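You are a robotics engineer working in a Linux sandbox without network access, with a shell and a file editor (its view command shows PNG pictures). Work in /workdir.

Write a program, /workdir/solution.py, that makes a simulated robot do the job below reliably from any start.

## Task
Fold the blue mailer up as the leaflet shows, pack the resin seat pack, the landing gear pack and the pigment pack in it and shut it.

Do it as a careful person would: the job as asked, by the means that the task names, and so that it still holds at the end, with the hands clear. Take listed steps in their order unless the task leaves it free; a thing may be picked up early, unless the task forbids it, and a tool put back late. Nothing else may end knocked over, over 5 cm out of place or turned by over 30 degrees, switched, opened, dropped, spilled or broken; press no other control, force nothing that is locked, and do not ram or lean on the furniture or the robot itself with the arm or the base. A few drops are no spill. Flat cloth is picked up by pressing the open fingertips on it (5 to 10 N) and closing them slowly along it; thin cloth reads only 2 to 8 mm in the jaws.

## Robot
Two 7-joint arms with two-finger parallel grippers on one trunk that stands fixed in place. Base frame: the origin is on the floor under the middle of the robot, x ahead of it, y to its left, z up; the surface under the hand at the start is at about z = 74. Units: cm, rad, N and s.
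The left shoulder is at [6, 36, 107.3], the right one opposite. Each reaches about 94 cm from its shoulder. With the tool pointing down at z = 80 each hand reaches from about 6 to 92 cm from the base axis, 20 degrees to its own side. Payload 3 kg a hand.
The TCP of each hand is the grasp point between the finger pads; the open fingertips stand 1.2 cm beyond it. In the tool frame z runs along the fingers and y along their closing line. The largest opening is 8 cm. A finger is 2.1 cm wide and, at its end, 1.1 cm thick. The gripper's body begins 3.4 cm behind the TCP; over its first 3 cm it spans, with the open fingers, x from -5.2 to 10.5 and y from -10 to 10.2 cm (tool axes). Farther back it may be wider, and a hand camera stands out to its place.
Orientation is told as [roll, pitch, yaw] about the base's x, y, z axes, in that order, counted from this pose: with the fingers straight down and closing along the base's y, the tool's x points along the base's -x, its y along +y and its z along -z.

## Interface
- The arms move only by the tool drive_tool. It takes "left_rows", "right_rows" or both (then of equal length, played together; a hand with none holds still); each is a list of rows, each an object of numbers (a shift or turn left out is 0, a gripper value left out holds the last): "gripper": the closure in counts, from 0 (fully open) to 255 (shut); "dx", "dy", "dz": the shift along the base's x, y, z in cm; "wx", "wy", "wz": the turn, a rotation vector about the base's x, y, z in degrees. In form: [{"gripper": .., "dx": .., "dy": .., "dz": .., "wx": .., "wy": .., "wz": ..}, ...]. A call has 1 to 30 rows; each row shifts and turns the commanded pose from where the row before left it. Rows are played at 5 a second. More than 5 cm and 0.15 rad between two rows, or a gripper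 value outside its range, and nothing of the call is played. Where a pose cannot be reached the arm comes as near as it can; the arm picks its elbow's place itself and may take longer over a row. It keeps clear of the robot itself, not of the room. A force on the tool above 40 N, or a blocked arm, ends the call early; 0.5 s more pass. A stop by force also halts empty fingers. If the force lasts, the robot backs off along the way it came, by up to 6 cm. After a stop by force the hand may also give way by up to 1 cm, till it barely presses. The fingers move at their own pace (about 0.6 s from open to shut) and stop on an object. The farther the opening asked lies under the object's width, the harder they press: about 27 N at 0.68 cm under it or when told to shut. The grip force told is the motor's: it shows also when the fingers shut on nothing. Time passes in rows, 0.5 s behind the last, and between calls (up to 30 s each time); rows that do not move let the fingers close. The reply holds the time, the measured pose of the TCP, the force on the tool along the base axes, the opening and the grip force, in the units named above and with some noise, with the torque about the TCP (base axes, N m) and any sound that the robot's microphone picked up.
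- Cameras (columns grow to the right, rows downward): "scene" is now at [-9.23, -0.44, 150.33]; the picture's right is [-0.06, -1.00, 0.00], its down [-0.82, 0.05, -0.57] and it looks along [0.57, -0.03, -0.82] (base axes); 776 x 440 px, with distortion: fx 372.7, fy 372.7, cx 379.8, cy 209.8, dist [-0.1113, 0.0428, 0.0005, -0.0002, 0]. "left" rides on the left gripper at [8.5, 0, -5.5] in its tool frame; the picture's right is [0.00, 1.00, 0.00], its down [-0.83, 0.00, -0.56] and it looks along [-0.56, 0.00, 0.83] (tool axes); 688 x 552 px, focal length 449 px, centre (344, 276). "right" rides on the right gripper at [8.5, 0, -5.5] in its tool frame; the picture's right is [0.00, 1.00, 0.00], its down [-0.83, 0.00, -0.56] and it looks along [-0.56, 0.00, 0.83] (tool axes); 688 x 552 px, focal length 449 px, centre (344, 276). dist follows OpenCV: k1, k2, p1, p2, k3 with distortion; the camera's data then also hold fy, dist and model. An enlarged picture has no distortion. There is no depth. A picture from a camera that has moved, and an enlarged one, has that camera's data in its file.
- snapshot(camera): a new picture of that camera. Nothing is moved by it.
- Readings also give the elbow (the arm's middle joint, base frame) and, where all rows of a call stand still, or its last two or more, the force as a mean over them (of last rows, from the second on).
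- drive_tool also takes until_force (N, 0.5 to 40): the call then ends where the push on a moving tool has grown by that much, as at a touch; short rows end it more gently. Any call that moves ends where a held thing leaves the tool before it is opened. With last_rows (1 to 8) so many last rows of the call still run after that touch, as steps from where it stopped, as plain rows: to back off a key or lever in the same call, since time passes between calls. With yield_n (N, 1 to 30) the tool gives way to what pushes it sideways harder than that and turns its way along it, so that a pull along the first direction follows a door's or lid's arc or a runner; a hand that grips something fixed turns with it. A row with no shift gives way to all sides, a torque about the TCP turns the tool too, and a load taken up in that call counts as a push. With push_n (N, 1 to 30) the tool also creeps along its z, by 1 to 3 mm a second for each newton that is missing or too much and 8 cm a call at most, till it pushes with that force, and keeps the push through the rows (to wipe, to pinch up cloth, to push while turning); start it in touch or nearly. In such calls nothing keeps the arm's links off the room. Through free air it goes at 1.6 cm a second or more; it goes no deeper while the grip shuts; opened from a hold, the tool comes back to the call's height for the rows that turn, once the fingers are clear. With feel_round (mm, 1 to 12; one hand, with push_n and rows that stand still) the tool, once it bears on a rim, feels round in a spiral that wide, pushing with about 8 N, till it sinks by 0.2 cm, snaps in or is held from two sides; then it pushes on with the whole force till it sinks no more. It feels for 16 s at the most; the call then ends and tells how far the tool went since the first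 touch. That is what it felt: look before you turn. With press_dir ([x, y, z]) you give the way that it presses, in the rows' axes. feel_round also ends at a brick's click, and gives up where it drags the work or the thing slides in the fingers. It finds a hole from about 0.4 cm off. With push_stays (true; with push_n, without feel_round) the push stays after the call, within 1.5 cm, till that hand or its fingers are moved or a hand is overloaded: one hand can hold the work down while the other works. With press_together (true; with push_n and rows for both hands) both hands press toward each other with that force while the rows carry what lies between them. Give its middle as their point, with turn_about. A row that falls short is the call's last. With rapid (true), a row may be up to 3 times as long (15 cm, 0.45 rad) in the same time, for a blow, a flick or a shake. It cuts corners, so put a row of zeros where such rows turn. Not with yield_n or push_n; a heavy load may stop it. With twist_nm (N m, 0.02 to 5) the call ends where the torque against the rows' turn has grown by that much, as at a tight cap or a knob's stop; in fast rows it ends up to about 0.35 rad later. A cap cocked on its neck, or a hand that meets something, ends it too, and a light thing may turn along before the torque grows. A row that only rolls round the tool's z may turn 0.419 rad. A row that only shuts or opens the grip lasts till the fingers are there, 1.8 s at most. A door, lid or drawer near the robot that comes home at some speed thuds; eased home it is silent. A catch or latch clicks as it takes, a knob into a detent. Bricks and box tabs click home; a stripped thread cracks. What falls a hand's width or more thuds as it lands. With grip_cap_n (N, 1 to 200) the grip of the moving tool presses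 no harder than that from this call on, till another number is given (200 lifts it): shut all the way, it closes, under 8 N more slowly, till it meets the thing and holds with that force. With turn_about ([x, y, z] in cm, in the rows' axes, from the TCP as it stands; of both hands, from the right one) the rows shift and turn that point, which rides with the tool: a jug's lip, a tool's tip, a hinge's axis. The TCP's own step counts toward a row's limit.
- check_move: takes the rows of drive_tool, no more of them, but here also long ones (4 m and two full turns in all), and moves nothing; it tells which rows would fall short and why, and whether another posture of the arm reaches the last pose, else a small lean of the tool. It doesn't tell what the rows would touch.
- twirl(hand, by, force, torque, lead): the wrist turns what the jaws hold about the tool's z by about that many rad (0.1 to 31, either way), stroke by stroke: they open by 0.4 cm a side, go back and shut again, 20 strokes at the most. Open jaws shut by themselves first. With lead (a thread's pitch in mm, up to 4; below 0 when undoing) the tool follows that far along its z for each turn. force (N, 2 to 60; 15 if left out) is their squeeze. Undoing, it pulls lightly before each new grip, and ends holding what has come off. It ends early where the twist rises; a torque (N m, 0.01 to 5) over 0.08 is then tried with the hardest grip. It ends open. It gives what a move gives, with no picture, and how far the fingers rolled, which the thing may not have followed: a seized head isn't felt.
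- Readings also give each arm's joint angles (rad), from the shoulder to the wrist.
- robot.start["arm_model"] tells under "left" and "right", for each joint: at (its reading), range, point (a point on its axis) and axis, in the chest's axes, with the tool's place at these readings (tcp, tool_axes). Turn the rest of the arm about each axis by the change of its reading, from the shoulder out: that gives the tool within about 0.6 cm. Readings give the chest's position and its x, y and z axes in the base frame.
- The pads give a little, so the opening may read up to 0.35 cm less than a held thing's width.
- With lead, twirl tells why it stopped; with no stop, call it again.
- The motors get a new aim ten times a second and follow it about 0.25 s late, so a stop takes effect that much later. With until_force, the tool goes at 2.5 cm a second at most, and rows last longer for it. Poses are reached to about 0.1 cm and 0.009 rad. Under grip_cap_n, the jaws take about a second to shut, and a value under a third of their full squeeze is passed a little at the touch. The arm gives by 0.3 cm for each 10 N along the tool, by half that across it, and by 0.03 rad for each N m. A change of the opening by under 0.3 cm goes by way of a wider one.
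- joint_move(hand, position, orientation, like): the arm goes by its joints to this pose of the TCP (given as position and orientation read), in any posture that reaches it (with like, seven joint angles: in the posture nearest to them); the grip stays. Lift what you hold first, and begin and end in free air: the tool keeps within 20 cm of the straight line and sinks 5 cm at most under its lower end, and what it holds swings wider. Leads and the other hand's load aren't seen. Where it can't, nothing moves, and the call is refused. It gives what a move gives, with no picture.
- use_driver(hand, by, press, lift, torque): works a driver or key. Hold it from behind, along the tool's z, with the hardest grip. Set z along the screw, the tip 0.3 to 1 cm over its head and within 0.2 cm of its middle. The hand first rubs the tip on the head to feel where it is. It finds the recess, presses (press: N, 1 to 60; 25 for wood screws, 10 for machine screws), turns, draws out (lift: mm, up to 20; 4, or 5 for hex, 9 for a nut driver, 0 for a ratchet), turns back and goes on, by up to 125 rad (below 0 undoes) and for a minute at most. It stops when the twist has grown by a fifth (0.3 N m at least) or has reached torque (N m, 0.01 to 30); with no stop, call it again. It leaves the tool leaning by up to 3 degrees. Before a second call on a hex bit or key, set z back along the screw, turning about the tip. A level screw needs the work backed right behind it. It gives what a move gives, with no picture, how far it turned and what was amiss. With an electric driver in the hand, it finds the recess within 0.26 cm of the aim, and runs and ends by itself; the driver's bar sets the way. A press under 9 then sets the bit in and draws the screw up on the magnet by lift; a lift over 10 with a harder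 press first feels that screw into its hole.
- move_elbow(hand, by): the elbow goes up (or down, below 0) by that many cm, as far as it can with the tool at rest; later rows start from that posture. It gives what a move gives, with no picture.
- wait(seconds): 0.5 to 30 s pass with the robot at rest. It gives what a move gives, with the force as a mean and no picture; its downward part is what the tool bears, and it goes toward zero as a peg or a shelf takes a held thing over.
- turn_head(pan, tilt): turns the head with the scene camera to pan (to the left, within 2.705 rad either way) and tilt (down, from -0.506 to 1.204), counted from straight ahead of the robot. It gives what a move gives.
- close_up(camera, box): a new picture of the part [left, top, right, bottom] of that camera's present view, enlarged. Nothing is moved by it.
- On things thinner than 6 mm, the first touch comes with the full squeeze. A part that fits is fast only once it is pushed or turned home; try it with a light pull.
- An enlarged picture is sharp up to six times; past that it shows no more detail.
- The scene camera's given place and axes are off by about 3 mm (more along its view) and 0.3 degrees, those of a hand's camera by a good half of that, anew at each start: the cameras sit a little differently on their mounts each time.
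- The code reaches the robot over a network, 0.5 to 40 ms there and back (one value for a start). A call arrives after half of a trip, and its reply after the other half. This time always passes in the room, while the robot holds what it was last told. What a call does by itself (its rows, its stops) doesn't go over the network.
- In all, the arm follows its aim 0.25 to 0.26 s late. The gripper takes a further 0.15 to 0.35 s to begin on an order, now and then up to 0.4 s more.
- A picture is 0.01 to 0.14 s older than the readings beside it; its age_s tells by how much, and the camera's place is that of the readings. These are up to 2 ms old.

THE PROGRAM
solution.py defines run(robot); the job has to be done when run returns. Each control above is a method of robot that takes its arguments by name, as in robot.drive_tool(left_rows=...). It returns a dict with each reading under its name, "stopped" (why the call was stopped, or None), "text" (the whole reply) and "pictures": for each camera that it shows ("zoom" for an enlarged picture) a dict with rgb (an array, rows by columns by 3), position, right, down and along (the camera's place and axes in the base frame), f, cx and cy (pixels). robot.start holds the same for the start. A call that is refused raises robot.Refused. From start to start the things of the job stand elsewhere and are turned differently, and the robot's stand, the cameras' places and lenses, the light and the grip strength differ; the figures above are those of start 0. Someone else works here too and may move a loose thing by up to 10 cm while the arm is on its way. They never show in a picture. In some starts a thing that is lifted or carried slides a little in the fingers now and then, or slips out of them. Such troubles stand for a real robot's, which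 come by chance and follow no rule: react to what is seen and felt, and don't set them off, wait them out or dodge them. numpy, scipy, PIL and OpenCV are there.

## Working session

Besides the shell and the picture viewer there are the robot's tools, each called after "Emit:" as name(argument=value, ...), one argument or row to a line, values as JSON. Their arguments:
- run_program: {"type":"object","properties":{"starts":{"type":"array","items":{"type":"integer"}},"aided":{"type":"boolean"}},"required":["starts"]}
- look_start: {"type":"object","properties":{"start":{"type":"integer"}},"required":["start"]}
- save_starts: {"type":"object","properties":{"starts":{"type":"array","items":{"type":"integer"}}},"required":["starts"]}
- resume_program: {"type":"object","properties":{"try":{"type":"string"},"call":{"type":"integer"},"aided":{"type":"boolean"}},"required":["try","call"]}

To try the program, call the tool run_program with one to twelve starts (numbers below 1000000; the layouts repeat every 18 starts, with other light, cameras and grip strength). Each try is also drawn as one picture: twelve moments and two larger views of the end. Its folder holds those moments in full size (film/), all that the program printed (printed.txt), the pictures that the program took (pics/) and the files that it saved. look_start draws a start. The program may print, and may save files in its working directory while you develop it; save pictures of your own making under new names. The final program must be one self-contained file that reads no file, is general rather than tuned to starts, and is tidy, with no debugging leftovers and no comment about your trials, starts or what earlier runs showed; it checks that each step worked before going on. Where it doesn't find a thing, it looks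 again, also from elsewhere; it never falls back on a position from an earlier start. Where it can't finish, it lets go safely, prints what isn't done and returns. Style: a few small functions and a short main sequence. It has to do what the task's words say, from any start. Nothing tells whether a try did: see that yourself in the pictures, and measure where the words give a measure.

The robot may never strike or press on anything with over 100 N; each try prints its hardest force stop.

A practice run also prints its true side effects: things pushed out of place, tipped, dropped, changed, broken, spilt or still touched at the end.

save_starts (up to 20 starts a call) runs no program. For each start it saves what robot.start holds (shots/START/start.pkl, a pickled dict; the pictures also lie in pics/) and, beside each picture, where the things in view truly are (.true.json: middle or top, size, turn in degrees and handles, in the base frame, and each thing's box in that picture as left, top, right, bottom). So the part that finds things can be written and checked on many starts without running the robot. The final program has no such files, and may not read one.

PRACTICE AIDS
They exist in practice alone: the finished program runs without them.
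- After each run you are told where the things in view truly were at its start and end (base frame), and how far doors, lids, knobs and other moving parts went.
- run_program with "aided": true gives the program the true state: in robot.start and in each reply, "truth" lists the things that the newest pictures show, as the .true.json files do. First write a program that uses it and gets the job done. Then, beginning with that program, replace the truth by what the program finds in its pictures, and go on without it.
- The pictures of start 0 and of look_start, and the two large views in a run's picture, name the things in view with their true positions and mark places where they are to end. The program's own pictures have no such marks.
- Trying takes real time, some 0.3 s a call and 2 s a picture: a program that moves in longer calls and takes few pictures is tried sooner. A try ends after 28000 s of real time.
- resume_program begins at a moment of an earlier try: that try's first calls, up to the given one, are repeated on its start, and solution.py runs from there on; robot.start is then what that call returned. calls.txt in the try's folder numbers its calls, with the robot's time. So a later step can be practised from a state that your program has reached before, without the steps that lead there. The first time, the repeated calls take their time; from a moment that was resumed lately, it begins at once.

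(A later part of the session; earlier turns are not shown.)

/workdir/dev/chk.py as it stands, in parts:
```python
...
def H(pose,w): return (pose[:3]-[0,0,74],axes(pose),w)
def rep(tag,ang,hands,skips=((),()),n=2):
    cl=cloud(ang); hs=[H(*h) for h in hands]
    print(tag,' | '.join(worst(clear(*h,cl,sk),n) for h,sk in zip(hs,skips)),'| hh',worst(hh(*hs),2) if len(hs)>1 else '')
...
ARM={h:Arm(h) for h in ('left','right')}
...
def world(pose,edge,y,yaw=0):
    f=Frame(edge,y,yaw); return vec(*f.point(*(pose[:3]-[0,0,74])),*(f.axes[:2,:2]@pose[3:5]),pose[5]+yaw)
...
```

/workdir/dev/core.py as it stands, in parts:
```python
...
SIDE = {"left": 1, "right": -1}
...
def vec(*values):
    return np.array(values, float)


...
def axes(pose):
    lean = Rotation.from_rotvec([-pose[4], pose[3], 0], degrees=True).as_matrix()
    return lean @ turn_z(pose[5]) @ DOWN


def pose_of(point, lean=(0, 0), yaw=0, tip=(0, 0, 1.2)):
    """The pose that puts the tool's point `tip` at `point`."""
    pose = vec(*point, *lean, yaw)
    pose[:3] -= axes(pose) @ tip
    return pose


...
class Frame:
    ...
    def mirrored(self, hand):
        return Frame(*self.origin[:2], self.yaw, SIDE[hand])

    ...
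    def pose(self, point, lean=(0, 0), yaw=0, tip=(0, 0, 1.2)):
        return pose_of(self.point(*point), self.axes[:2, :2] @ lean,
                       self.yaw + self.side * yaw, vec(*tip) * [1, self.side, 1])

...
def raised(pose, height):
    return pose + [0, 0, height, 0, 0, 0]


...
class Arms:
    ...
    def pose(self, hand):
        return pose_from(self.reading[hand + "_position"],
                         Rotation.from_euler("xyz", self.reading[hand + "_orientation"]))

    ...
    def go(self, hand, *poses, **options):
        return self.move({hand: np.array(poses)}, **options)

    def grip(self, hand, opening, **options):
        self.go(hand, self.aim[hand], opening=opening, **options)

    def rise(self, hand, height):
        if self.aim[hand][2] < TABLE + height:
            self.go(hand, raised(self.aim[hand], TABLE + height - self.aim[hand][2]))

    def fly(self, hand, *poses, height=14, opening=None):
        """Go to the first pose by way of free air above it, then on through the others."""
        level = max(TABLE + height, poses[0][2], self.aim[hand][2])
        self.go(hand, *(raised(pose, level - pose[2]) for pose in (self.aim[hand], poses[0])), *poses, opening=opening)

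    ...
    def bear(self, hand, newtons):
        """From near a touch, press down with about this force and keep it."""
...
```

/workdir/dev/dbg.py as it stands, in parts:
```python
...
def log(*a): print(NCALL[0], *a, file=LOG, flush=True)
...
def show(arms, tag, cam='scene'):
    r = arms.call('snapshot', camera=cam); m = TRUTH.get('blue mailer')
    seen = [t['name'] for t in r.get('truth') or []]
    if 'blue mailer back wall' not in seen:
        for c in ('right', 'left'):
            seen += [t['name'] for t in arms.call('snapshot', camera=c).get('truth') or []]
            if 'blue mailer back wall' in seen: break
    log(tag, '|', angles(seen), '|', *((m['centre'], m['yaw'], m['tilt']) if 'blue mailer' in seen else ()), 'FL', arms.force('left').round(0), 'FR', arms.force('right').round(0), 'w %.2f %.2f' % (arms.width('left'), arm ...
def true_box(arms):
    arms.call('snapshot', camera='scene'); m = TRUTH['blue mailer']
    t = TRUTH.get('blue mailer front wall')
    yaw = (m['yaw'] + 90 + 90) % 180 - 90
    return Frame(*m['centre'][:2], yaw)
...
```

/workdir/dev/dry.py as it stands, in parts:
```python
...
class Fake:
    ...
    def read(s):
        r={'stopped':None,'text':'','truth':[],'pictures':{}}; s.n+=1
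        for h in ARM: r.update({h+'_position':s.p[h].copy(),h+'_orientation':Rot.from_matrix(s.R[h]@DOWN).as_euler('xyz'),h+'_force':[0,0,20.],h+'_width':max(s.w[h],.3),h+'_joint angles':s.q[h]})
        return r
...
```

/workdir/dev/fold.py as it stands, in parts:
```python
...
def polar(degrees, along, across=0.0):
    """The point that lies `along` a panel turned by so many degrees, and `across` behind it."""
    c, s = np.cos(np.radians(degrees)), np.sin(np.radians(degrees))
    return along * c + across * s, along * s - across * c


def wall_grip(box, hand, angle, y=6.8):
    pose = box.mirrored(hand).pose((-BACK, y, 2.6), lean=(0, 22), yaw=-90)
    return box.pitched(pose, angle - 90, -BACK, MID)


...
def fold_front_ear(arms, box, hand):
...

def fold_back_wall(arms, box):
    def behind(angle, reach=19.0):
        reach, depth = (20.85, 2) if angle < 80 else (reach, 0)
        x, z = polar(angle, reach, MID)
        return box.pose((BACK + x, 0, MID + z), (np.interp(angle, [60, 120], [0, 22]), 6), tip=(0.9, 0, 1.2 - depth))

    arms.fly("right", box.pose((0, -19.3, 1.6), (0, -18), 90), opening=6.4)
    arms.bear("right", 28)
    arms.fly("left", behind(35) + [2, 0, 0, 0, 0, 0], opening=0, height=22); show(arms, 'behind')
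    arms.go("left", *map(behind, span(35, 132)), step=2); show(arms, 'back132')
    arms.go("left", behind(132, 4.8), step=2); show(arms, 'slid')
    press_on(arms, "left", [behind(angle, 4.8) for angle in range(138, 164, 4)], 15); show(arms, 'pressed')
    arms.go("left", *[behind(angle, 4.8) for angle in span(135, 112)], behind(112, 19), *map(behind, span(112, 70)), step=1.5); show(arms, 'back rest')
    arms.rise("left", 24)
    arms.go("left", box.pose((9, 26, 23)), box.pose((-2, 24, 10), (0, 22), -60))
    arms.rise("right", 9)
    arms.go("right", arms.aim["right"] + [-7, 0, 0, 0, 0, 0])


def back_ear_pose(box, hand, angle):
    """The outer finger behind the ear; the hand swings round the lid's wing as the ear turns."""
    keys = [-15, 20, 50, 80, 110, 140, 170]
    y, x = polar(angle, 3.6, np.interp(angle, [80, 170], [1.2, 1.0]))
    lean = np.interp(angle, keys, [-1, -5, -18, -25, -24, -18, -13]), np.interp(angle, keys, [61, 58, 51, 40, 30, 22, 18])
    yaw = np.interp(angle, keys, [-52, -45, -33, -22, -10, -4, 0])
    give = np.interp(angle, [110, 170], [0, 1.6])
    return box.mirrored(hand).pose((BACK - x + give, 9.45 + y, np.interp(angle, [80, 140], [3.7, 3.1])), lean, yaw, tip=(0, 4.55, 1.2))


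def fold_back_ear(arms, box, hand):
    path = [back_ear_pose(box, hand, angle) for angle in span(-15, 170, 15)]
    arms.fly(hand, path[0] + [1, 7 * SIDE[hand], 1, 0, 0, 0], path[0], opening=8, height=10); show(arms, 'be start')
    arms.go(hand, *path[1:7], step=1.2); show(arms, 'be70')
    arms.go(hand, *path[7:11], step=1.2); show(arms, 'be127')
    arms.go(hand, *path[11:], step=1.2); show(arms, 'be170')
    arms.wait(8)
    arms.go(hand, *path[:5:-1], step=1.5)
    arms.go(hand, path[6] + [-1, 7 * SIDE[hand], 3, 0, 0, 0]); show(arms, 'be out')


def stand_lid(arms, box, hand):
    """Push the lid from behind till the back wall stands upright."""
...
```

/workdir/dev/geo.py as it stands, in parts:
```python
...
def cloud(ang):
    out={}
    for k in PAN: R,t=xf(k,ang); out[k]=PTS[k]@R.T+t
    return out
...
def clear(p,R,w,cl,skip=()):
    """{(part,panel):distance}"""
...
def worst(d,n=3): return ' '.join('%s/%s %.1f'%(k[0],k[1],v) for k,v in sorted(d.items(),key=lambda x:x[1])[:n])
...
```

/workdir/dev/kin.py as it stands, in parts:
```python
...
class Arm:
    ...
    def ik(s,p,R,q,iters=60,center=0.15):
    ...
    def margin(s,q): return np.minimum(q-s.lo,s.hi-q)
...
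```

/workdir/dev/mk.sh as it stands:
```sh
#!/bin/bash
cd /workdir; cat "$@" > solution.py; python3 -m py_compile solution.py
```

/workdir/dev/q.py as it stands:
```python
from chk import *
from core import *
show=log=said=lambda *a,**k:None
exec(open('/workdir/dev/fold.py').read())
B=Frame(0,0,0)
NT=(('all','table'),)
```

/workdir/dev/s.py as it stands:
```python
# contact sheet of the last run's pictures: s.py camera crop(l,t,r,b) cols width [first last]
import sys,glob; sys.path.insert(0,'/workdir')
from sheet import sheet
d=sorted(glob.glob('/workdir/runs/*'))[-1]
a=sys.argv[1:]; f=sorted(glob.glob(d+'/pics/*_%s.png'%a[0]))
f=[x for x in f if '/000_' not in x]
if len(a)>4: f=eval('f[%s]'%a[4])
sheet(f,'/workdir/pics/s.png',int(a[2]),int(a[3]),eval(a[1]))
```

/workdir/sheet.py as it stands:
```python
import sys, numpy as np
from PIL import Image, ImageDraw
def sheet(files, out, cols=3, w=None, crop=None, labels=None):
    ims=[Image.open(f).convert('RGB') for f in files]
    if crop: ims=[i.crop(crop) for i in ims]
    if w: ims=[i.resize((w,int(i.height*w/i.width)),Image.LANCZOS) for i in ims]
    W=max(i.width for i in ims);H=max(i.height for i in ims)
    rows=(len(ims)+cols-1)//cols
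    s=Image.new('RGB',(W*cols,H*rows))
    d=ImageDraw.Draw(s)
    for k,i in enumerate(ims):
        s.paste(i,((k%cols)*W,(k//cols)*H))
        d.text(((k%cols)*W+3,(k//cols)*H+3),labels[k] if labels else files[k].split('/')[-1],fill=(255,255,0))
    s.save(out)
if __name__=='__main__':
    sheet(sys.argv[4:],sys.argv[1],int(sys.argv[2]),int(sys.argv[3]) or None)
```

```bash
cd /workdir; python3 - <<'E'
s=open('/workdir/dev/fold.py').read()
a=s.index('def fold_back_wall'); 
s=s[:a]+'''def hold_side(arms, box, hand):
    arms.fly(hand, box.mirrored(hand).pose((0, 19.3, 1.6), (0, 18), -90), opening=6.4, height=10)
    arms.bear(hand, 28)


'''+s[a:]
s=s.replace('''    arms.fly("right", box.pose((0, -19.3, 1.6), (0, -18), 90), opening=6.4)
    arms.bear("right", 28)
''','')
s=s.replace('''    arms.go("left", box.pose((9, 26, 23)), box.pose((-2, 24, 10), (0, 22), -60))
    arms.rise("right", 9)
    arms.go("right", arms.aim["right"] + [-7, 0, 0, 0, 0, 0])
''','''    arms.go("left", box.pose((9, 26, 23)))
''')
s=s.replace("show(arms, 'be start')","show(arms, 'be start'); log(arms.reading[hand + '_joint angles'], arms.reading[hand + '_elbow'])").replace("show(arms, 'be70')","show(arms, 'be70'); log(arms.reading[hand + '_joint angles'], arms.reading[hand + '_elbow'])").replace("show(arms, 'be170')","show(arms, 'be170'); log(arms.reading[hand + '_joint angles'], arms.reading[hand + '_elbow'])")
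open('/workdir/dev/fold.py','w').write(s)
E
cat > dev/t.py <<'E'
def main(arms):
    box = true_box(arms)
    arms.rise("left", 24)
    arms.go("left", box.pose((9, 26, 23)))
    fold_back_ear(arms, box, 'left')
    stand_lid(arms, box, 'left')
    arms.go("left", box.pose((9, 28, 20)), box.pose((-2, 24, 10), (0, 22), -60))
    fold_front_ear(arms, box, 'left')
    arms.grip('left', 5); arms.rise('left', 10); show(arms, 'left ears')
    hold_side(arms, box, 'left')
    arms.rise('right', 10)
    box = true_box(arms)
    fold_back_ear(arms, box, 'right')
E
dev/mk.sh dev/core.py dev/dbg.py dev/fold.py dev/t.py
```

```text
(no output)
```

Emit:
resume_program(
  try="056_start13",
  call=96,
  aided=true,
)

```text
start 13: the program ran to its end; ended at 267 s after 54 calls; force stops 1, the hardest at 40 N; side effects: mailer left inner is still touched; picture: runs/063_start13/film.png
truly, at the start (base frame, cm): blue mailer middle [53.3, 16.5, 74.1], turned -83.0 degrees; resin seat pack middle [51.8, -32.4, 75.2], turned 169.0 degrees; blue mailer inside top [53.7, 16.5, 74.3], turned -83.0 degrees; landing gear pack middle [52.7, -25.3, 75.2], turned 172.0 degrees; pigment pack middle [53.7, -18.2, 75.2], turned 175.0 degrees; spares tray middle [52.7, -25.3, 74.4], turned 172.0 degrees; blue mailer left outer wall middle [51.7, 29.1, 74.1], turned to -0.0 degrees (shut 90.0, open 0.0); blue mailer front wall middle [45.4, 15.4, 74.1], turned to 0.0 degrees (shut 90.0, open 0.0); blue mailer left front ear middle [44.0, 27.1, 74.1], turned to -0.0 degrees (shut 90.0, open 0.0); blue mailer left wall top middle [51.3, 32.3, 74.1], turned to -0.0 degrees (shut 90.0, open 0.0); blue mailer left back ear middle [59.7, 29.1, 74.1], turned to 0.0 degrees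 (shut 90.0, open 0.0); blue mailer back wall middle [61.3, 17.5, 74.1], turned to -0.0 degrees (shut 90.0, open 0.0); blue mailer left inner wall middle [50.9, 35.5, 74.1], turned to -0.0 degrees (shut 90.0, open 0.0); blue mailer right inner wall middle [55.8, -2.5, 74.1], turned to -0.0 degrees (shut 90.0, open 0.0); blue mailer right front ear middle [47.0, 3.8, 74.1], turned to -0.0 degrees (shut 90.0, open 0.0); blue mailer right outer wall middle [55.0, 3.8, 74.1], turned to -0.0 degrees (shut 90.0, open 0.0)
truly, at the end (base frame, cm): blue mailer middle [49.3, 26.9, 74.2], turned -95.0 degrees; resin seat pack middle [51.8, -32.4, 75.2], turned 169.0 degrees; blue mailer inside top [49.7, 26.9, 74.3], turned -95.0 degrees; landing gear pack middle [52.7, -25.3, 75.2], turned 172.0 degrees; pigment pack middle [53.7, -18.2, 75.2], turned 175.0 degrees; blue mailer left inner wall middle [51.1, 46.0, 74.1], turned to 0.1 degrees (shut 90.0, open 0.0); blue mailer right back ear middle [54.0, 14.7, 76.9], turned to -13.0 degrees (shut 90.0, open 0.0); blue mailer left wall top middle [50.8, 42.8, 74.1], turned to -0.0 degrees (shut 90.0, open 0.0); blue mailer right lid wing middle [53.9, 15.6, 85.0], turned to 0.0 degrees (shut 90.0, open 0.0); blue mailer right wall top middle [47.8, 11.0, 74.2], turned to -0.5 degrees (shut 90.0, open 0.0); blue mailer right outer wall middle [48.1, 14.2, 74.2], turned to 0.1 degrees (shut 90.0, open 0.0); blue mailer right inner wall middle [47.5, 7.9, 74.2], turned to 0.5 degrees (shut 90.0, open 0.0); blue mailer left outer wall middle [50.5, 39.6, 74.2], turned to -0.1 degrees (shut 90.0, open 0.0); blue mailer left front ear middle [45.2, 39.1, 76.9], turned to 1.9 degrees (shut 90.0, open 0.0); blue mailer right front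 ear middle [42.5, 15.8, 76.9], turned to -11.3 degrees (shut 90.0, open 0.0); blue mailer left back ear middle [53.3, 35.6, 77.0], turned to 101.6 degrees (shut 90.0, open 0.0)
truly, parts that move: blue mailer left outer wall turns from 90 (shut) to 0 (open) degrees: -0 at the start, -0.6 to 0.5 on the way, -0.1 at the end; blue mailer front wall turns from 90 (shut) to 0 (open) degrees: 0 at the start, -7.5 to 145.5 on the way, 86.6 at the end; blue mailer left front ear turns from 90 (shut) to 0 (open) degrees: -0 at the start, -25.6 to 2 on the way, 1.9 at the end; blue mailer left wall top turns from 90 (shut) to 0 (open) degrees: -0 at the start, -0.1 to 1.3 on the way, -0 at the end; blue mailer left back ear turns from 90 (shut) to 0 (open) degrees: 0 at the start, -27.8 to 171.4 on the way, 101.6 at the end; blue mailer back wall turns from 90 (shut) to 0 (open) degrees: -0 at the start, -0.2 to 148.1 on the way, 86.9 at the end; blue mailer left inner wall turns from 90 (shut) to 0 (open) degrees: -0 at the start, -0 to 0.3 on the way, 0.1 at the end; blue mailer right inner wall turns from 90 (shut) to 0 (open) degrees: -0 at the start, -0 to 0.6 on the way, 0.5 at the end
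```

```bash
cd /workdir; d=$(ls -d runs/*|tail -1); cat $d/log.txt
```

```text
7 be start | Lbe=-25 Lfe=-11 Lw=-2 Rbe=-13 Rfe=-11 | [47.2, 27.2, 74.1] -90.0 0 FL [ 4. 15.  6.] FR [-3. -4. 27.] w 7.99 6.41
7 [-0.113, 0.545, -0.302, 2.22, 1.141, 1.342, -2.171] [28.43, 41.23, 130.26]
11 be70 | F=84 Lbe=64 Lfe=-11 Rbe=-13 Rfe=-11 | [47.3, 27.1, 74.2] -90.0 0 FL [2. 0. 0.] FR [-3. -4. 27.] w 7.99 6.41
11 [0.014, 0.29, -0.253, 2.608, 1.607, 0.892, -2.157] [22.93, 37.8, 135.24]
13 be127 | B=78 F=84 Lbe=124 Lfe=-11 Rbe=-13 Rfe=-11 | [47.3, 27.1, 74.2] -90.0 0 FL [ 0.  2. -1.] FR [-4. -5. 27.] w 7.99 6.41
15 be170 | B=65 F=84 Lbe=171 Rbe=-13 Rfe=-11 | [47.4, 27.1, 74.2] -90.0 0 FL [-0.  1.  1.] FR [-4. -3. 27.] w 7.99 6.41
15 [0.29, 0.351, -0.072, 2.463, 1.466, 0.278, -1.19] [23.91, 31.67, 134.06]
21 be out | Lbe=102 Lfe=-11 Rbe=-13 Rfe=-11 | [47.4, 27.1, 74.2] -90.0 0 FL [-0. -1.  1.] FR [-3. -3. 25.] w 7.99 6.41
24 lid pushed | B=93 Lbe=102 Rbe=-13 Rfe=-11 lid=9 tuck flap=2 | [47.4, 27.1, 74.2] -90.0 0 FL [-0. -0.  1.] FR [-3. -4. 28.] w 0.00 6.41
26 lid stands | B=89 Lbe=102 Rbe=-13 Rfe=-11 | [47.4, 27.1, 74.2] -90.0 0 FL [-0.  0.  1.] FR [-3. -4. 28.] w 0.00 6.41
32 ear150 | B=87 F=110 Lbe=102 Lfe=2 Rbe=-13 Rfe=-11 | [49.2, 26.9, 74.2] -95.0 0 FL [-1.  1.  2.] FR [ 0.  0. 25.] w 4.96 6.39
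36 ear pinched | B=87 F=87 Lbe=102 Lfe=2 Rbe=-13 Rfe=-11 | [49.1, 26.9, 74.2] -95.0 0 FL [ 1. -1. -1.] FR [ 1. -0. 26.] w 0.00 6.39
41 left ears | F=87 Lbe=102 Lfe=2 Rbe=-13 Rfe=-11 | [49.3, 26.9, 74.2] -95.0 0 FL [-1.  0. -0.] FR [ 2.  0. 24.] w 5.05 6.39 L j4 0.23
54 FAILED a move was stopped: stopped in row 16 (right hand): the force on the tool passed its limit at 40 N (the readings are from after the stop); the commanded pose is now the measured one
54 ["right joints allow a turn about the tool's z of: [5.76, -1.571]", 'stops so far: 1, the hardest at 40 N', 'stopped in row 16 (right hand): the force on the tool passed its limit at 40 N (the readings are from after the stop); the commanded pose is now the measured one'] [-0.049, 0.433, -0.202, 2.463, 0.956, 0.487, -2.721] [-0.054, 1.007, 0.885, 1.854, 1.803, 0.215, -2.264] [ 47.32  46.95  75.63  -1.87  17.73 -90.6 ] [ 51.87  11.92  79.69  -6.5  -60.05  47.09] [ 0.3 -1.4  2.4] [ 0.1 -0.8 -0.4]
```

```bash
cd /workdir; cat > /tmp/a.py <<'E'
import sys; sys.path.insert(0,'/workdir/dev')
from q import *
p0=back_ear_pose(B,'left',-15); print(p0)
for s in (1,.6,.4,.2,0):
    rep(s,dict(front=85,back=87,fearL=-11,bearL=-13),[(p0+s*vec(1,7,1,0,0,0),8)],n=5)
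E
python3 /tmp/a.py; python3 dev/s.py scene "(100,60,480,290)" 3 500 "-6:"
```

```text
[  3.62  12.28  80.68  -1.    61.   -52.  ]
1 body/table 1.9 cam/table 2.6 fm/wingL 3.4 fp/innerL 3.8 fp/table 3.8 | hh 
0.6 body/table 1.5 cam/innerL 2.0 cam/table 2.2 fp/bearL 2.4 fm/wingL 2.8 | hh 
0.4 fp/bearL 1.1 cam/innerL 1.2 body/table 1.3 cam/table 2.0 fp/outerL 2.9 | hh 
0.2 fp/bearL 0.1 cam/innerL 1.1 body/table 1.1 cam/table 1.8 body/wingL 1.9 | hh 
0 fp/bearL -0.3 body/wingL 0.6 cam/innerL 0.9 body/table 0.9 cam/table 1.6 | hh 
```

View /workdir/runs/063_start13/film/11_267s.png

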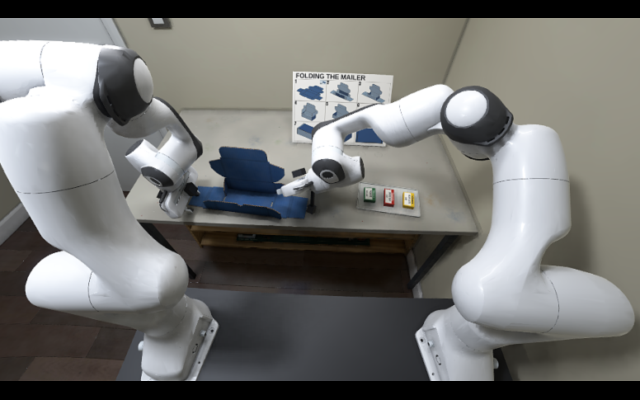

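```bash
cd /workdir; python3 - <<'E'
s=open('/workdir/dev/fold.py').read()
s=s.replace("y, x = polar(angle, 3.6, np.interp(angle, [80, 170], [1.2, 1.0]))","y, x = polar(angle, np.interp(angle, [-15, 50], [4.2, 3.6]), np.interp(angle, [-15, 20, 170], [2.5, 1.3, 1.0]))")
s=s.replace("    arms.fly(hand, path[0] + [1, 7 * SIDE[hand], 1, 0, 0, 0], path[0], opening=8, height=10); show","    aside = path[0] + [0.5, 6 * SIDE[hand], 2.5, 0, 0, 0]\n    arms.fly(hand, raised(aside, 4), opening=8)\n    arms.go(hand, aside, path[0], step=1.2); show")
open('/workdir/dev/fold.py','w').write(s)
E
cat > /tmp/a.py <<'E'
import sys; sys.path.insert(0,'/workdir/dev')
from q import *
p0=back_ear_pose(B,'left',-15); print(p0)
for b in (84,91):
  for s in (1,.6,.4,.2,0):
    rep(s,dict(front=85,back=b,fearL=-11,bearL=-13),[(p0+s*vec(.5,6,2.5,0,0,0),8)],n=4)
for a in (0,15,30,45,60):
    print(a,[ (e,round(clear(*H(back_ear_pose(B,'left',a),8),cloud(dict(back=90,bearL=e)))['fp','bearL'],1)) for e in (a-10,a,a+10)])
E
python3 /tmp/a.py
cat > dev/t.py <<'E'
def main(arms):
    box = true_box(arms)
    arms.rise("left", 24)
    arms.go("left", box.pose((9, 26, 23)))
    fold_back_ear(arms, box, 'left')
    stand_lid(arms, box, 'left')
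    arms.go("left", box.pose((9, 28, 20)))
    hold_side(arms, box, 'left')
    arms.rise('right', 10)
    box = true_box(arms)
    fold_back_ear(arms, box, 'right'); log(arms.reading['right_joint angles'], arms.reading['right_elbow'])
    arms.fly('right', wall_grip(box, 'right', 84, 6), opening=5); arms.grip('right', 0); arms.bear('right', 15)
    arms.rise('left', 9)
    box = true_box(arms)
    fold_front_ear(arms, box, 'left'); arms.bear('left', 15)
    arms.grip('right', 5); arms.rise('right', 9)
    fold_front_ear(arms, box, 'right'); arms.bear('right', 15)
    arms.grip('left', 5); arms.rise('left', 14); show(arms, 'ears')
    arms.go("left", box.pose((0, 26, 20)))
    stand_lid(arms, true_box(arms), 'left'); show(arms, 'ready')
E
dev/mk.sh dev/core.py dev/dbg.py dev/fold.py dev/t.py
```

```text
[  5.03  12.52  80.68  -1.    61.   -52.  ]
1 fm/wingL 2.4 body/table 3.4 cam/innerL 4.0 cam/table 4.1 | hh 
0.6 cam/innerL 2.3 fm/wingL 2.3 body/table 2.4 fp/bearL 2.6 | hh 
0.4 fp/bearL 1.3 cam/innerL 1.6 body/table 1.9 fm/wingL 2.4 | hh 
0.2 fp/bearL 0.8 cam/innerL 1.3 body/table 1.4 body/wingL 1.8 | hh 
0 fp/bearL 0.6 body/wingL 0.6 cam/innerL 0.9 body/table 0.9 | hh 
1 fm/wingL 2.0 body/table 3.4 cam/innerL 4.0 cam/table 4.1 | hh 
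0.6 fm/wingL 1.5 cam/innerL 2.3 body/table 2.4 fp/bearL 2.5 | hh 
0.4 fp/bearL 1.4 fm/wingL 1.5 cam/innerL 1.6 body/table 1.9 | hh 
0.2 fp/bearL 1.1 cam/innerL 1.3 body/wingL 1.3 body/table 1.4 | hh 
0 body/wingL 0.1 cam/innerL 0.9 body/table 0.9 fp/bearL 1.0 | hh 
0 [(-10, np.float64(0.0)), (0, np.float64(0.5)), (10, np.float64(1.1))]
15 [(5, np.float64(-0.2)), (15, np.float64(0.3)), (25, np.float64(0.7))]
30 [(20, np.float64(-0.3)), (30, np.float64(0.3)), (40, np.float64(0.6))]
45 [(35, np.float64(-0.2)), (45, np.float64(0.4)), (55, np.float64(0.7))]
60 [(50, np.float64(-0.2)), (60, np.float64(0.3)), (70, np.float64(0.8))]
```

Emit:
resume_program(
  try="056_start13",
  call=96,
  aided=true,
)

```text
start 13: the program ran to its end; ended at 255 s after 41 calls; force stops 1, the hardest at 40 N; side effects: mailer left inner is still touched; picture: runs/064_start13/film.png
truly, at the start (base frame, cm): blue mailer middle [53.3, 16.5, 74.1], turned -83.0 degrees; resin seat pack middle [51.8, -32.4, 75.2], turned 169.0 degrees; blue mailer inside top [53.7, 16.5, 74.3], turned -83.0 degrees; landing gear pack middle [52.7, -25.3, 75.2], turned 172.0 degrees; pigment pack middle [53.7, -18.2, 75.2], turned 175.0 degrees; spares tray middle [52.7, -25.3, 74.4], turned 172.0 degrees; blue mailer left outer wall middle [51.7, 29.1, 74.1], turned to -0.0 degrees (shut 90.0, open 0.0); blue mailer front wall middle [45.4, 15.4, 74.1], turned to 0.0 degrees (shut 90.0, open 0.0); blue mailer left front ear middle [44.0, 27.1, 74.1], turned to -0.0 degrees (shut 90.0, open 0.0); blue mailer left wall top middle [51.3, 32.3, 74.1], turned to -0.0 degrees (shut 90.0, open 0.0); blue mailer left back ear middle [59.7, 29.1, 74.1], turned to 0.0 degrees (shut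 90.0, open 0.0); blue mailer back wall middle [61.3, 17.5, 74.1], turned to -0.0 degrees (shut 90.0, open 0.0); blue mailer left inner wall middle [50.9, 35.5, 74.1], turned to -0.0 degrees (shut 90.0, open 0.0); blue mailer right inner wall middle [55.8, -2.5, 74.1], turned to -0.0 degrees (shut 90.0, open 0.0); blue mailer right front ear middle [47.0, 3.8, 74.1], turned to -0.0 degrees (shut 90.0, open 0.0); blue mailer right outer wall middle [55.0, 3.8, 74.1], turned to -0.0 degrees (shut 90.0, open 0.0)
truly, at the end (base frame, cm): blue mailer middle [47.3, 27.2, 74.2], turned -90.0 degrees; resin seat pack middle [51.8, -32.4, 75.2], turned 169.0 degrees; blue mailer inside top [47.7, 27.2, 74.3], turned -90.0 degrees; landing gear pack middle [52.7, -25.3, 75.2], turned 172.0 degrees; pigment pack middle [53.7, -18.2, 75.2], turned 175.0 degrees; blue mailer left inner wall middle [47.4, 46.4, 74.1], turned to 0.2 degrees (shut 90.0, open 0.0); blue mailer right back ear middle [53.0, 15.5, 76.9], turned to -12.9 degrees (shut 90.0, open 0.0); blue mailer left wall top middle [47.4, 43.2, 74.2], turned to -0.2 degrees (shut 90.0, open 0.0); blue mailer right lid wing middle [52.6, 16.4, 85.0], turned to 0.0 degrees (shut 90.0, open 0.0); blue mailer left outer wall middle [47.4, 40.0, 74.2], turned to 0.0 degrees (shut 90.0, open 0.0); blue mailer right outer wall middle [47.3, 14.5, 74.2], turned to 0.1 degrees (shut 90.0, open 0.0); blue mailer right wall top middle [47.3, 11.3, 74.2], turned to -0.5 degrees (shut 90.0, open 0.0); blue mailer right inner wall middle [47.2, 8.1, 74.2], turned to 0.6 degrees (shut 90.0, open 0.0); blue mailer left front ear middle [41.5, 39.0, 76.8], turned to -11.3 degrees (shut 90.0, open 0.0); blue mailer left back ear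 middle [50.4, 36.2, 77.0], turned to 102.5 degrees (shut 90.0, open 0.0); blue mailer right front ear middle [41.4, 15.6, 76.8], turned to -11.3 degrees (shut 90.0, open 0.0)
truly, parts that move: blue mailer left outer wall turns from 90 (shut) to 0 (open) degrees: -0 at the start, -0 to 0.2 on the way, 0 at the end; blue mailer front wall turns from 90 (shut) to 0 (open) degrees: 0 at the start, 0 to 83.5 on the way, 83.5 at the end; blue mailer left front ear turns from 90 (shut) to 0 (open) degrees: -0 at the start, -11.4 to -0 on the way, -11.3 at the end; blue mailer left wall top turns from 90 (shut) to 0 (open) degrees: -0 at the start, -0.2 to -0 on the way, -0.2 at the end; blue mailer left back ear turns from 90 (shut) to 0 (open) degrees: 0 at the start, -13.2 to 172 on the way, 102.5 at the end; blue mailer back wall turns from 90 (shut) to 0 (open) degrees: -0 at the start, -0 to 92.8 on the way, 88.5 at the end; blue mailer left inner wall turns from 90 (shut) to 0 (open) degrees: -0 at the start, -0 to 0.2 on the way, 0.2 at the end; blue mailer right inner wall turns from 90 (shut) to 0 (open) degrees: -0 at the start, -0 to 0.6 on the way, 0.6 at the end
```

```bash
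cd /workdir; d=$(ls -d runs/*|tail -1); cat $d/log.txt
```

```text
8 be start | Lbe=-13 Lfe=-11 Rbe=-13 Rfe=-11 | [47.3, 27.2, 74.2] -90.0 0 FL [-0.  0. -0.] FR [-4. -3. 26.] w 7.99 6.40
8 [-0.133, 0.574, -0.274, 2.176, 1.131, 1.361, -2.149] [29.04, 41.38, 129.49]
12 be70 | F=84 Lbe=65 Lfe=-11 Rbe=-13 Rfe=-11 | [47.3, 27.2, 74.2] -90.0 0 FL [ 1.  1. -0.] FR [-4. -2. 28.] w 7.99 6.40
12 [0.024, 0.283, -0.264, 2.613, 1.606, 0.892, -2.149] [22.46, 37.61, 135.36]
14 be127 | B=78 F=84 Lbe=124 Rbe=-13 Rfe=-11 | [47.3, 27.2, 74.2] -90.0 0 FL [-1.  1. -0.] FR [-4. -1. 26.] w 7.99 6.40
16 be170 | B=64 F=84 Lbe=172 Rbe=-13 Rfe=-11 | [47.3, 27.2, 74.2] -90.0 0 FL [-1.  0.  0.] FR [-4. -2. 25.] w 7.99 6.40
16 [0.293, 0.351, -0.082, 2.463, 1.466, 0.29, -1.192] [23.97, 31.14, 134.04]
22 be out | Lbe=103 Lfe=-11 Rbe=-13 Rfe=-11 | [47.3, 27.2, 74.2] -90.0 0 FL [ 0. -0. -1.] FR [-3. -2. 27.] w 7.99 6.40
25 lid pushed | B=93 Lbe=102 Rbe=-13 Rfe=-11 lid=8 | [47.3, 27.2, 74.2] -90.0 0 FL [ 1. -2. -0.] FR [-3. -1. 26.] w 0.00 6.40
27 lid stands | B=89 Lbe=102 Rbe=-13 Rfe=-11 | [47.3, 27.2, 74.2] -90.0 0 FL [1. 0. 0.] FR [-3. -1. 26.] w 0.00 6.40
41 FAILED a move was stopped: stopped in row 10 (right hand): the force on the tool passed its limit at 40 N (the readings are from after the stop); the commanded pose is now the measured one
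41 ["right joints allow a turn about the tool's z of: [4.014, -1.571]", 'stops so far: 1, the hardest at 40 N', 'stopped in row 10 (right hand): the force on the tool passed its limit at 40 N (the readings are from after the stop); the commanded pose is now the measured one'] [-0.009, 0.436, -0.25, 2.452, 0.909, 0.529, -2.66] [0.236, 0.866, 0.572, 1.81, 1.731, 0.44, -2.019] [ 47.33  46.93  75.74   0.05  17.99 -89.8 ] [ 52.32  14.45  79.67  -1.83 -60.26  51.77] [-0.1 -1.2  4.3] [-0.1 -0.2  0.2]
```

```bash
cd /workdir; cat >> dev/dbg.py <<'E'
def sync(arms, hand):
    arms.go(hand, arms.aim[hand], still=2); arms.aim[hand] = arms.pose(hand)
E
python3 - <<'E'
s=open('/workdir/dev/t.py').read()
a=s.index('    arms.rise("left", 24)'); b=s.index("    box = true_box(arms)\n    fold_back_ear(arms, box, 'right')")
s=s[:a]+"    arms.rise('right', 10); sync(arms, 'right')\n"+s[b:]
s=s.replace("arms.rise('left', 9)","arms.rise('left', 9); sync(arms, 'left')")
open('/workdir/dev/t.py','w').write(s)
E
dev/mk.sh dev/core.py dev/dbg.py dev/fold.py dev/t.py; tail -12 runs/064_start13/calls.txt | cut -c1-150
```

```text
126 236.8 s drive_tool
127 238.3 s drive_tool
128 239.8 s drive_tool
129 241.3 s drive_tool
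130 242.9 s drive_tool
131 244.4 s drive_tool
132 245.7 s drive_tool
133 247.1 s drive_tool
134 249.3 s drive_tool
135 249.4 s snapshot
136 252.5 s drive_tool
137 255.2 s drive_tool
```

Emit:
resume_program(
  try="064_start13",
  call=133,
  aided=true,
)

```text
start 13: the program ran to its end; ended at 263 s after 16 calls; force stops 0; side effects: mailer right back ear is still touched; mailer left inner is still touched; picture: runs/065_start13/film.png
truly, at the start (base frame, cm): blue mailer middle [53.3, 16.5, 74.1], turned -83.0 degrees; resin seat pack middle [51.8, -32.4, 75.2], turned 169.0 degrees; blue mailer inside top [53.7, 16.5, 74.3], turned -83.0 degrees; landing gear pack middle [52.7, -25.3, 75.2], turned 172.0 degrees; pigment pack middle [53.7, -18.2, 75.2], turned 175.0 degrees; spares tray middle [52.7, -25.3, 74.4], turned 172.0 degrees; blue mailer left outer wall middle [51.7, 29.1, 74.1], turned to -0.0 degrees (shut 90.0, open 0.0); blue mailer front wall middle [45.4, 15.4, 74.1], turned to 0.0 degrees (shut 90.0, open 0.0); blue mailer left front ear middle [44.0, 27.1, 74.1], turned to -0.0 degrees (shut 90.0, open 0.0); blue mailer left wall top middle [51.3, 32.3, 74.1], turned to -0.0 degrees (shut 90.0, open 0.0); blue mailer left back ear middle [59.7, 29.1, 74.1], turned to 0.0 degrees (shut 90.0, open 0.0); blue mailer back wall middle [61.3, 17.5, 74.1], turned to -0.0 degrees (shut 90.0, open 0.0); blue mailer left inner wall middle [50.9, 35.5, 74.1], turned to -0.0 degrees (shut 90.0, open 0.0); blue mailer right inner wall middle [55.8, -2.5, 74.1], turned to -0.0 degrees (shut 90.0, open 0.0); blue mailer right front ear middle [47.0, 3.8, 74.1], turned to -0.0 degrees (shut 90.0, open 0.0); blue mailer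 right outer wall middle [55.0, 3.8, 74.1], turned to -0.0 degrees (shut 90.0, open 0.0)
truly, at the end (base frame, cm): blue mailer middle [47.3, 27.3, 74.1], turned -90.0 degrees; blue mailer inside top [47.7, 27.3, 74.3], turned -90.0 degrees; blue mailer left inner wall middle [47.4, 46.4, 74.1], turned to 0.3 degrees (shut 90.0, open 0.0); blue mailer left wall top middle [47.4, 43.2, 74.1], turned to -0.3 degrees (shut 90.0, open 0.0); blue mailer right back ear middle [51.5, 19.2, 77.2], turned to 131.9 degrees (shut 90.0, open 0.0); blue mailer back wall middle [53.2, 27.2, 77.0], turned to 74.9 degrees (shut 90.0, open 0.0); blue mailer left outer wall middle [47.4, 40.0, 74.1], turned to -0.0 degrees (shut 90.0, open 0.0); blue mailer front wall middle [41.8, 27.3, 77.0], turned to 83.5 degrees (shut 90.0, open 0.0); blue mailer lid middle [55.2, 27.2, 84.6], turned to 1.3 degrees (shut 90.0, open 0.0); blue mailer left front ear middle [41.5, 39.0, 76.8], turned to -11.3 degrees (shut 90.0, open 0.0); blue mailer right outer wall middle [47.3, 14.5, 74.2], turned to 0.1 degrees (shut 90.0, open 0.0); blue mailer right front ear middle [41.4, 15.6, 76.8], turned to -11.3 degrees (shut 90.0, open 0.0); blue mailer left back ear middle [51.1, 36.2, 77.4], turned to 102.5 degrees (shut 90.0, open 0.0); blue mailer right wall top middle [47.2, 11.3, 74.2], turned to -0.5 degrees (shut 90.0, open 0.0); blue mailer left lid wing middle [55.3, 38.0, 84.6], turned to -1.1 degrees (shut 90.0, open 0.0); blue mailer tuck flap middle [56.9, 27.2, 91.9], turned to 1.4 degrees (shut 90.0, open 0.0)
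truly, parts that move: blue mailer left outer wall turns from 90 (shut) to 0 (open) degrees: -0 at the start, -0 to 0.2 on the way, -0 at the end; blue mailer front wall turns from 90 (shut) to 0 (open) degrees: 0 at the start, 0 to 83.5 on the way, 83.5 at the end; blue mailer left front ear turns from 90 (shut) to 0 (open) degrees: -0 at the start, -11.4 to -0 on the way, -11.3 at the end; blue mailer left wall top turns from 90 (shut) to 0 (open) degrees: -0 at the start, -0.3 to -0 on the way, -0.3 at the end; blue mailer left back ear turns from 90 (shut) to 0 (open) degrees: 0 at the start, -13.2 to 172 on the way, 102.5 at the end; blue mailer back wall turns from 90 (shut) to 0 (open) degrees: -0 at the start, -0 to 92.8 on the way, 74.9 at the end; blue mailer left inner wall turns from 90 (shut) to 0 (open) degrees: -0 at the start, -0 to 0.3 on the way, 0.3 at the end; blue mailer right inner wall turns from 90 (shut) to 0 (open) degrees: -0 at the start, -0 to 0.6 on the way, 0.5 at the end
```

```bash
cd /workdir; d=$(ls -d runs/*|tail -1); cat $d/log.txt
```

```text
9 be start | Lbe=102 Lfe=-11 Rbe=-13 Rfe=-11 | [47.3, 27.2, 74.2] -90.0 0 FL [-6. -6. 30.] FR [ 0.  0. -0.] w 6.42 7.97
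9 [0.293, 0.822, 0.501, 1.815, 1.728, 0.503, -1.958] [31.69, -23.87, 123.5]
13 be70 | F=84 Lbe=102 Lfe=-11 Rbe=65 Rfe=-11 | [47.3, 27.2, 74.2] -90.0 0 FL [-4. -7. 29.] FR [ 0. -1.  0.] w 6.42 7.98 R j5 0.07
13 [0.749, 0.737, 0.201, 1.738, 2.794, 0.169, -2.382] [24.58, -16.35, 125.03]
15 be127 | B=78 F=84 Lbe=102 Lfe=-11 Rbe=124 Rfe=-11 | [47.3, 27.3, 74.2] -90.0 0 FL [-6. -6. 30.] FR [ 0. -1. -1.] w 6.42 7.98 R j6 0.12
16 FAILED the right hand fell short of its pose [-3.3 -2.   0.2 -6.1 -5.8  5.2]
16 ['right hand out of reach, approached as far as the arm can: row 2 (row 2: joint 6 at its end (1 is at the shoulder); short by 0.8 cm and 0.052 rad)', "right joints allow a turn about the tool's z of: [4.014, -1.745]"] [-0.007, 0.44, -0.246, 2.45, 0.911, 0.524, -2.662] [0.866, 1.157, 0.255, 0.927, 2.688, -0.571, -2.002] [ 47.36  46.84  75.7    0.    17.7  -90.01] [ 48.67  23.13  79.85 -19.05 -23.82   5.15] [-5.5 -5.8 28.9] [-0.5 -0.8  0.5]
```

```bash
cd /workdir; cat dev/kin.py; cat > /tmp/a.py <<'E'
import sys; sys.path.insert(0,'/workdir/dev')
from q import *
def tr(h,poses):
    a=ARM[h]; q=a.at; cur=core.pose_of(a.tcp,tip=(0,0,0)); m=9; q6=9; E=0
    for i,p in enumerate(poses):
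        for s in np.linspace(0,1,9 if i else 20)[1:]:
            x=cur+(p-cur)*s; q,e=a.ik(x[:3],axes(x),q,12,0.03)
            m=min(m,a.margin(q).min()); q6=min(q6,q[5]); E=max(E,e)
        cur=p
    return '%5.2f/%5.2f%s'%(m,q6,'!' if E>.3 else ' ')
for y in (20,27,34):
  for psi in (-15,0,15,30,45):
    print(y,psi,*[h[0]+' '+' '.join(tr(h,[world(back_ear_pose(B,h,a),x,y,psi) for a in (-15,20,50,80,110,140,170)]) for x in (45,52,58)) for h in ARM])
E
python3 /tmp/a.py
```

```text
import numpy as np, pickle
from scipy.spatial.transform import Rotation as Rot
_S=pickle.load(open('/workdir/shots/0/start.pkl','rb'))
def skew(a): return np.array([[0,-a[2],a[1]],[a[2],0,-a[0]],[-a[1],a[0],0]])
class Arm:
    def __init__(s,hand,start=_S):
        m=start['arm_model'][hand]; o=np.array(start['chest position'])
        s.at=np.array(m['at']); s.lo,s.hi=np.array(m['range']).T
        s.pt=np.array(m['point'])+o; ax=np.array(m['axis']); s.ax=ax/np.linalg.norm(ax,axis=1)[:,None]
        s.tcp=np.array(m['tcp'])+o; s.R=np.array(m['tool_axes']).T
        s.K=[skew(a) for a in s.ax]; s.K2=[k@k for k in s.K]; s.hand=hand
    def fk(s,q):
        R=np.eye(3); t=np.zeros(3); P=[];Z=[];T=[]
        for i in range(7):
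            P.append(R@s.pt[i]+t); Z.append(R@s.ax[i]); d=q[i]-s.at[i]
            r=np.eye(3)+np.sin(d)*s.K[i]+(1-np.cos(d))*s.K2[i]
            t=R@(s.pt[i]-r@s.pt[i])+t; R=R@r; T.append((R,t))
        return R@s.tcp+t,R@s.R,np.array(P),np.array(Z)
    def ik(s,p,R,q,iters=60,center=0.15):
        q=np.array(q,float); mid=(s.lo+s.hi)/2; half=(s.hi-s.lo)/2
        for it in range(iters):
            p0,R0,P,Z=s.fk(q)
            e=np.r_[(p-p0)/20,Rot.from_matrix(R@R0.T).as_rotvec()]
            J=np.vstack([np.cross(Z,p0-P).T/20,Z.T])
            n=np.linalg.norm(e); e=e*min(1,.4/max(n,1e-9))
            Ji=J.T@np.linalg.inv(J@J.T+1e-3*np.eye(6))
            u=(q-mid)/half
            dq=Ji@e+(np.eye(7)-Ji@J)@(-center*u**5*(it<iters-8))
            q=np.clip(q+dq,s.lo,s.hi)
        p0,R0,_,_=s.fk(q)
        return q,np.linalg.norm(p-p0)+20*np.linalg.norm(Rot.from_matrix(R@R0.T).as_rotvec())
    def margin(s,q): return np.minimum(q-s.lo,s.hi-q)
    def best(s,p,R,n=6):
        rng=np.random.default_rng(0); out=[]
        for k in range(n):
            q,e=s.ik(p,R,s.at+(k>0)*rng.normal(0,1,7)*[.5,.3,.6,.2,1,.5,1.5])
            out.append((e if e>.3 else -s.margin(q).min(),q))
        return min(out,key=lambda x:x[0])
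20 -15 l  0.43/ 0.27   0.57/ 0.33   0.58/ 0.38  r  0.00/-0.58!  0.00/-0.58!  0.00/-0.58!
20 0 l  0.32/ 0.18   0.51/ 0.21   0.55/ 0.24  r  0.00/-0.58!  0.00/-0.58!  0.00/-0.58!
20 15 l  0.23/ 0.09   0.42/ 0.07   0.48/ 0.07  r  0.00/-0.58!  0.00/-0.58!  0.61/ 0.03 
20 30 l  0.00/ 0.10!  0.03/-0.12   0.15/-0.40  r  0.59/ 0.02   0.59/ 0.16   0.32/ 0.27 
20 45 l  0.00/ 0.01!  0.00/ 0.16!  0.00/ 0.01! r  0.53/ 0.26   0.00/ 0.91!  0.00/ 0.41!
27 -15 l  0.41/ 0.35   0.56/ 0.40   0.57/ 0.46  r  0.00/-0.58!  0.00/-0.58!  0.00/-0.58!
27 0 l  0.33/ 0.28   0.50/ 0.31   0.54/ 0.34  r  0.00/-0.58!  0.00/-0.58!  0.00/-0.58!
27 15 l  0.23/ 0.21   0.42/ 0.20   0.47/ 0.20  r  0.00/-0.58!  0.00/-0.58!  0.47/ 0.02 
27 30 l  0.13/ 0.16   0.27/ 0.08   0.37/ 0.03  r  0.62/ 0.05   0.44/ 0.19   0.00/ 0.89!
27 45 l  0.00/-0.06!  0.00/ 0.10!  0.00/-0.32  r  0.33/ 0.28   0.00/ 0.33!  0.00/ 0.49!
34 -15 l  0.45/ 0.43   0.55/ 0.48   0.57/ 0.54  r  0.00/-0.58!  0.00/-0.58!  0.00/-0.58!
34 0 l  0.36/ 0.36   0.50/ 0.40   0.53/ 0.43  r  0.00/-0.58!  0.00/-0.58!  0.00/-0.58!
34 15 l  0.27/ 0.30   0.41/ 0.30   0.47/ 0.31  r  0.00/-0.58!  0.35/-0.09   0.00/ 0.07!
34 30 l  0.16/ 0.26   0.32/ 0.21   0.38/ 0.18  r  0.49/ 0.07   0.10/ 0.13!  0.00/ 0.28!
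34 45 l  0.00/-0.58!  0.14/ 0.14   0.20/ 0.03  r  0.02/ 0.26!  0.00/ 0.49!  0.00/ 0.13!
```

```bash
cd /workdir; cat > /tmp/b.py <<'E'
import sys; sys.path.insert(0,'/workdir/dev')
from q import *
C={}
def ev(lx,ly,yw,h,a,b=88,r=3.9,full=False,w=8):
    st=dict(front=85,back=b,fearL=-11,bearL=a)
    if (a,b) not in C: C[a,b]={n:v for n,v in cloud(st).items() if not n.endswith('R')}
    P=on('bearL',st,5.15+h,9.45+r,.15-1.2)+[0,0,74]
    p=pose_of(P,(lx,ly),yw,tip=(0,w/2+.55,1.2)); d=clear(*H(p,w),C[a,b]); d['fp','bearL']+=1.2
    return worst(d,2) if full else min(d.values())
for a in (60,80,100):
  for lx in (0,-8,-15):
    out=[]
    for ly in (58,50,42,34,26,18,10):
        v,yw=max((ev(lx,ly,yw,3.4,a),yw) for yw in range(-70,31,10)); out.append('%4.1f(%3d)'%(v,yw))
    print(a,lx,*out)
E
python3 /tmp/b.py
```

```text
60 0  0.7(-50)  0.6(-50) -0.2(-50) -0.9(-50) -1.6(-40) -2.1(-20) -2.3(  0)
60 -8  0.9(-50)  1.1(-40)  0.4(-40) -0.2(-40) -0.7(-30) -1.1(-20) -1.3(  0)
60 -15  0.7(-40)  1.4(-30)  0.9(-30)  0.4(-30) -0.1(-20) -0.3(-10) -0.5(  0)
80 0  0.7(-50)  0.1(-40) -0.6(-40) -1.1(-30) -1.4(-10) -1.5(  0) -1.5(  0)
80 -8  0.6(-40)  0.7(-40)  0.2(-30) -0.2(-20) -0.4(-10) -0.5(  0) -0.5(  0)
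80 -15  0.7(-40)  1.3(-30)  0.9(-30)  0.5(-20)  0.3(-10)  0.2(  0)  0.2(  0)
100 0  0.2(-40) -0.4(-30) -0.8(-20) -1.0(-10) -1.1(  0) -1.1(  0) -1.1(  0)
100 -8  0.7(-40)  0.3(-20)  0.0(-20) -0.2(-10) -0.2(  0) -0.2(  0) -0.2(  0)
100 -15  0.7(-40)  1.0(-20)  0.7(-10)  0.6(  0)  0.6(  0)  0.5(  0)  0.7(  0)
```

```bash
cd /workdir; python3 - <<'E'
s=open('/workdir/dev/fold.py').read()
a=s.index('    keys = [-15'); b=s.index('    give =')
s=s[:a]+'''    keys = [-15, 20, 50, 80, 100, 125, 170]
    y, x = polar(angle, np.interp(angle, [-15, 100, 140], [4.2, 3.9, 3.6]), np.interp(angle, [-15, 20, 170], [2.5, 1.3, 1.0]))
    lean = np.interp(angle, [-15, 80], [-1, -12]), np.interp(angle, keys, [61, 58, 55, 51, 36, 22, 15])
    yaw = np.interp(angle, keys, [-52, -46, -40, -34, -15, -3, 0])
'''+s[b:]
open('/workdir/dev/fold.py','w').write(s)
s=open('/tmp/a.py').read().replace('(20,27,34)','(22,27)').replace('(-15,0,15,30,45)','(0,10,20)').replace('(-15,20,50,80,110,140,170)','(-15,20,50,80,100,125,170)')
s+='''
for a in (-15,0,20,35,50,65,80,90,100,110,125,140,155,170):
    p=back_ear_pose(B,'left',a)
    for b in ((90,) if a<100 else (np.interp(a,[100,170],[84,66]),)):
        rep('%d B%d'%(a,b),dict(front=85,back=b,fearL=-11,bearL=a-5),[(p,8)],[(('fp','bearL'),)],3)
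'''
open('/tmp/a.py','w').write(s)
E
python3 /tmp/a.py
```

```text
22 0 l  0.37/ 0.19   0.51/ 0.24   0.55/ 0.32  r  0.00/-0.58!  0.00/-0.58!  0.63/ 0.06 
22 10 l  0.29/ 0.14   0.45/ 0.18   0.51/ 0.25  r  0.56/-0.01   0.64/ 0.16   0.64/ 0.26 
22 20 l  0.20/ 0.09   0.39/ 0.11   0.45/ 0.17  r  0.64/ 0.20   0.65/ 0.32   0.54/ 0.43 
27 0 l  0.37/ 0.24   0.50/ 0.29   0.54/ 0.35  r  0.00/-0.58!  0.00/-0.58!  0.50/ 0.03 
27 10 l  0.31/ 0.20   0.45/ 0.24   0.50/ 0.29  r  0.55/-0.03   0.64/ 0.15   0.47/ 0.25 
27 20 l  0.22/ 0.17   0.38/ 0.18   0.45/ 0.23  r  0.64/ 0.21   0.61/ 0.33   0.41/ 0.44 
-15 B90 body/wingL 0.2 cam/innerL 0.9 body/table 0.9 | hh 
0 B90 body/table 1.1 body/wingL 1.1 cam/innerL 1.1 | hh 
20 B90 body/innerL 1.2 body/table 1.2 cam/innerL 1.3 | hh 
35 B90 body/innerL 1.0 body/table 1.4 cam/innerL 1.5 | hh 
50 B90 body/innerL 1.0 body/table 1.5 body/wingL 1.6 | hh 
65 B90 body/innerL 1.1 body/wingL 1.4 body/table 1.7 | hh 
80 B90 body/wingL 1.1 body/innerL 1.4 fm/front 1.6 | hh 
90 B90 body/wingL 0.4 fp/outerL 1.7 body/innerL 2.0 | hh 
100 B84 body/wingL 0.9 fp/outerL 1.9 fp/base 2.2 | hh 
110 B81 body/wingL 1.0 fp/base 1.9 fp/outerL 1.9 | hh 
125 B77 body/wingL 1.0 body/lid 1.5 body/fearL 1.9 | hh 
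140 B73 body/wingL 0.8 body/lid 1.1 fp/back 1.6 | hh 
155 B69 body/wingL 0.5 body/lid 0.7 fp/back 1.0 | hh 
170 B66 body/wingL 0.2 body/lid 0.3 fp/back 0.4 | hh 
```

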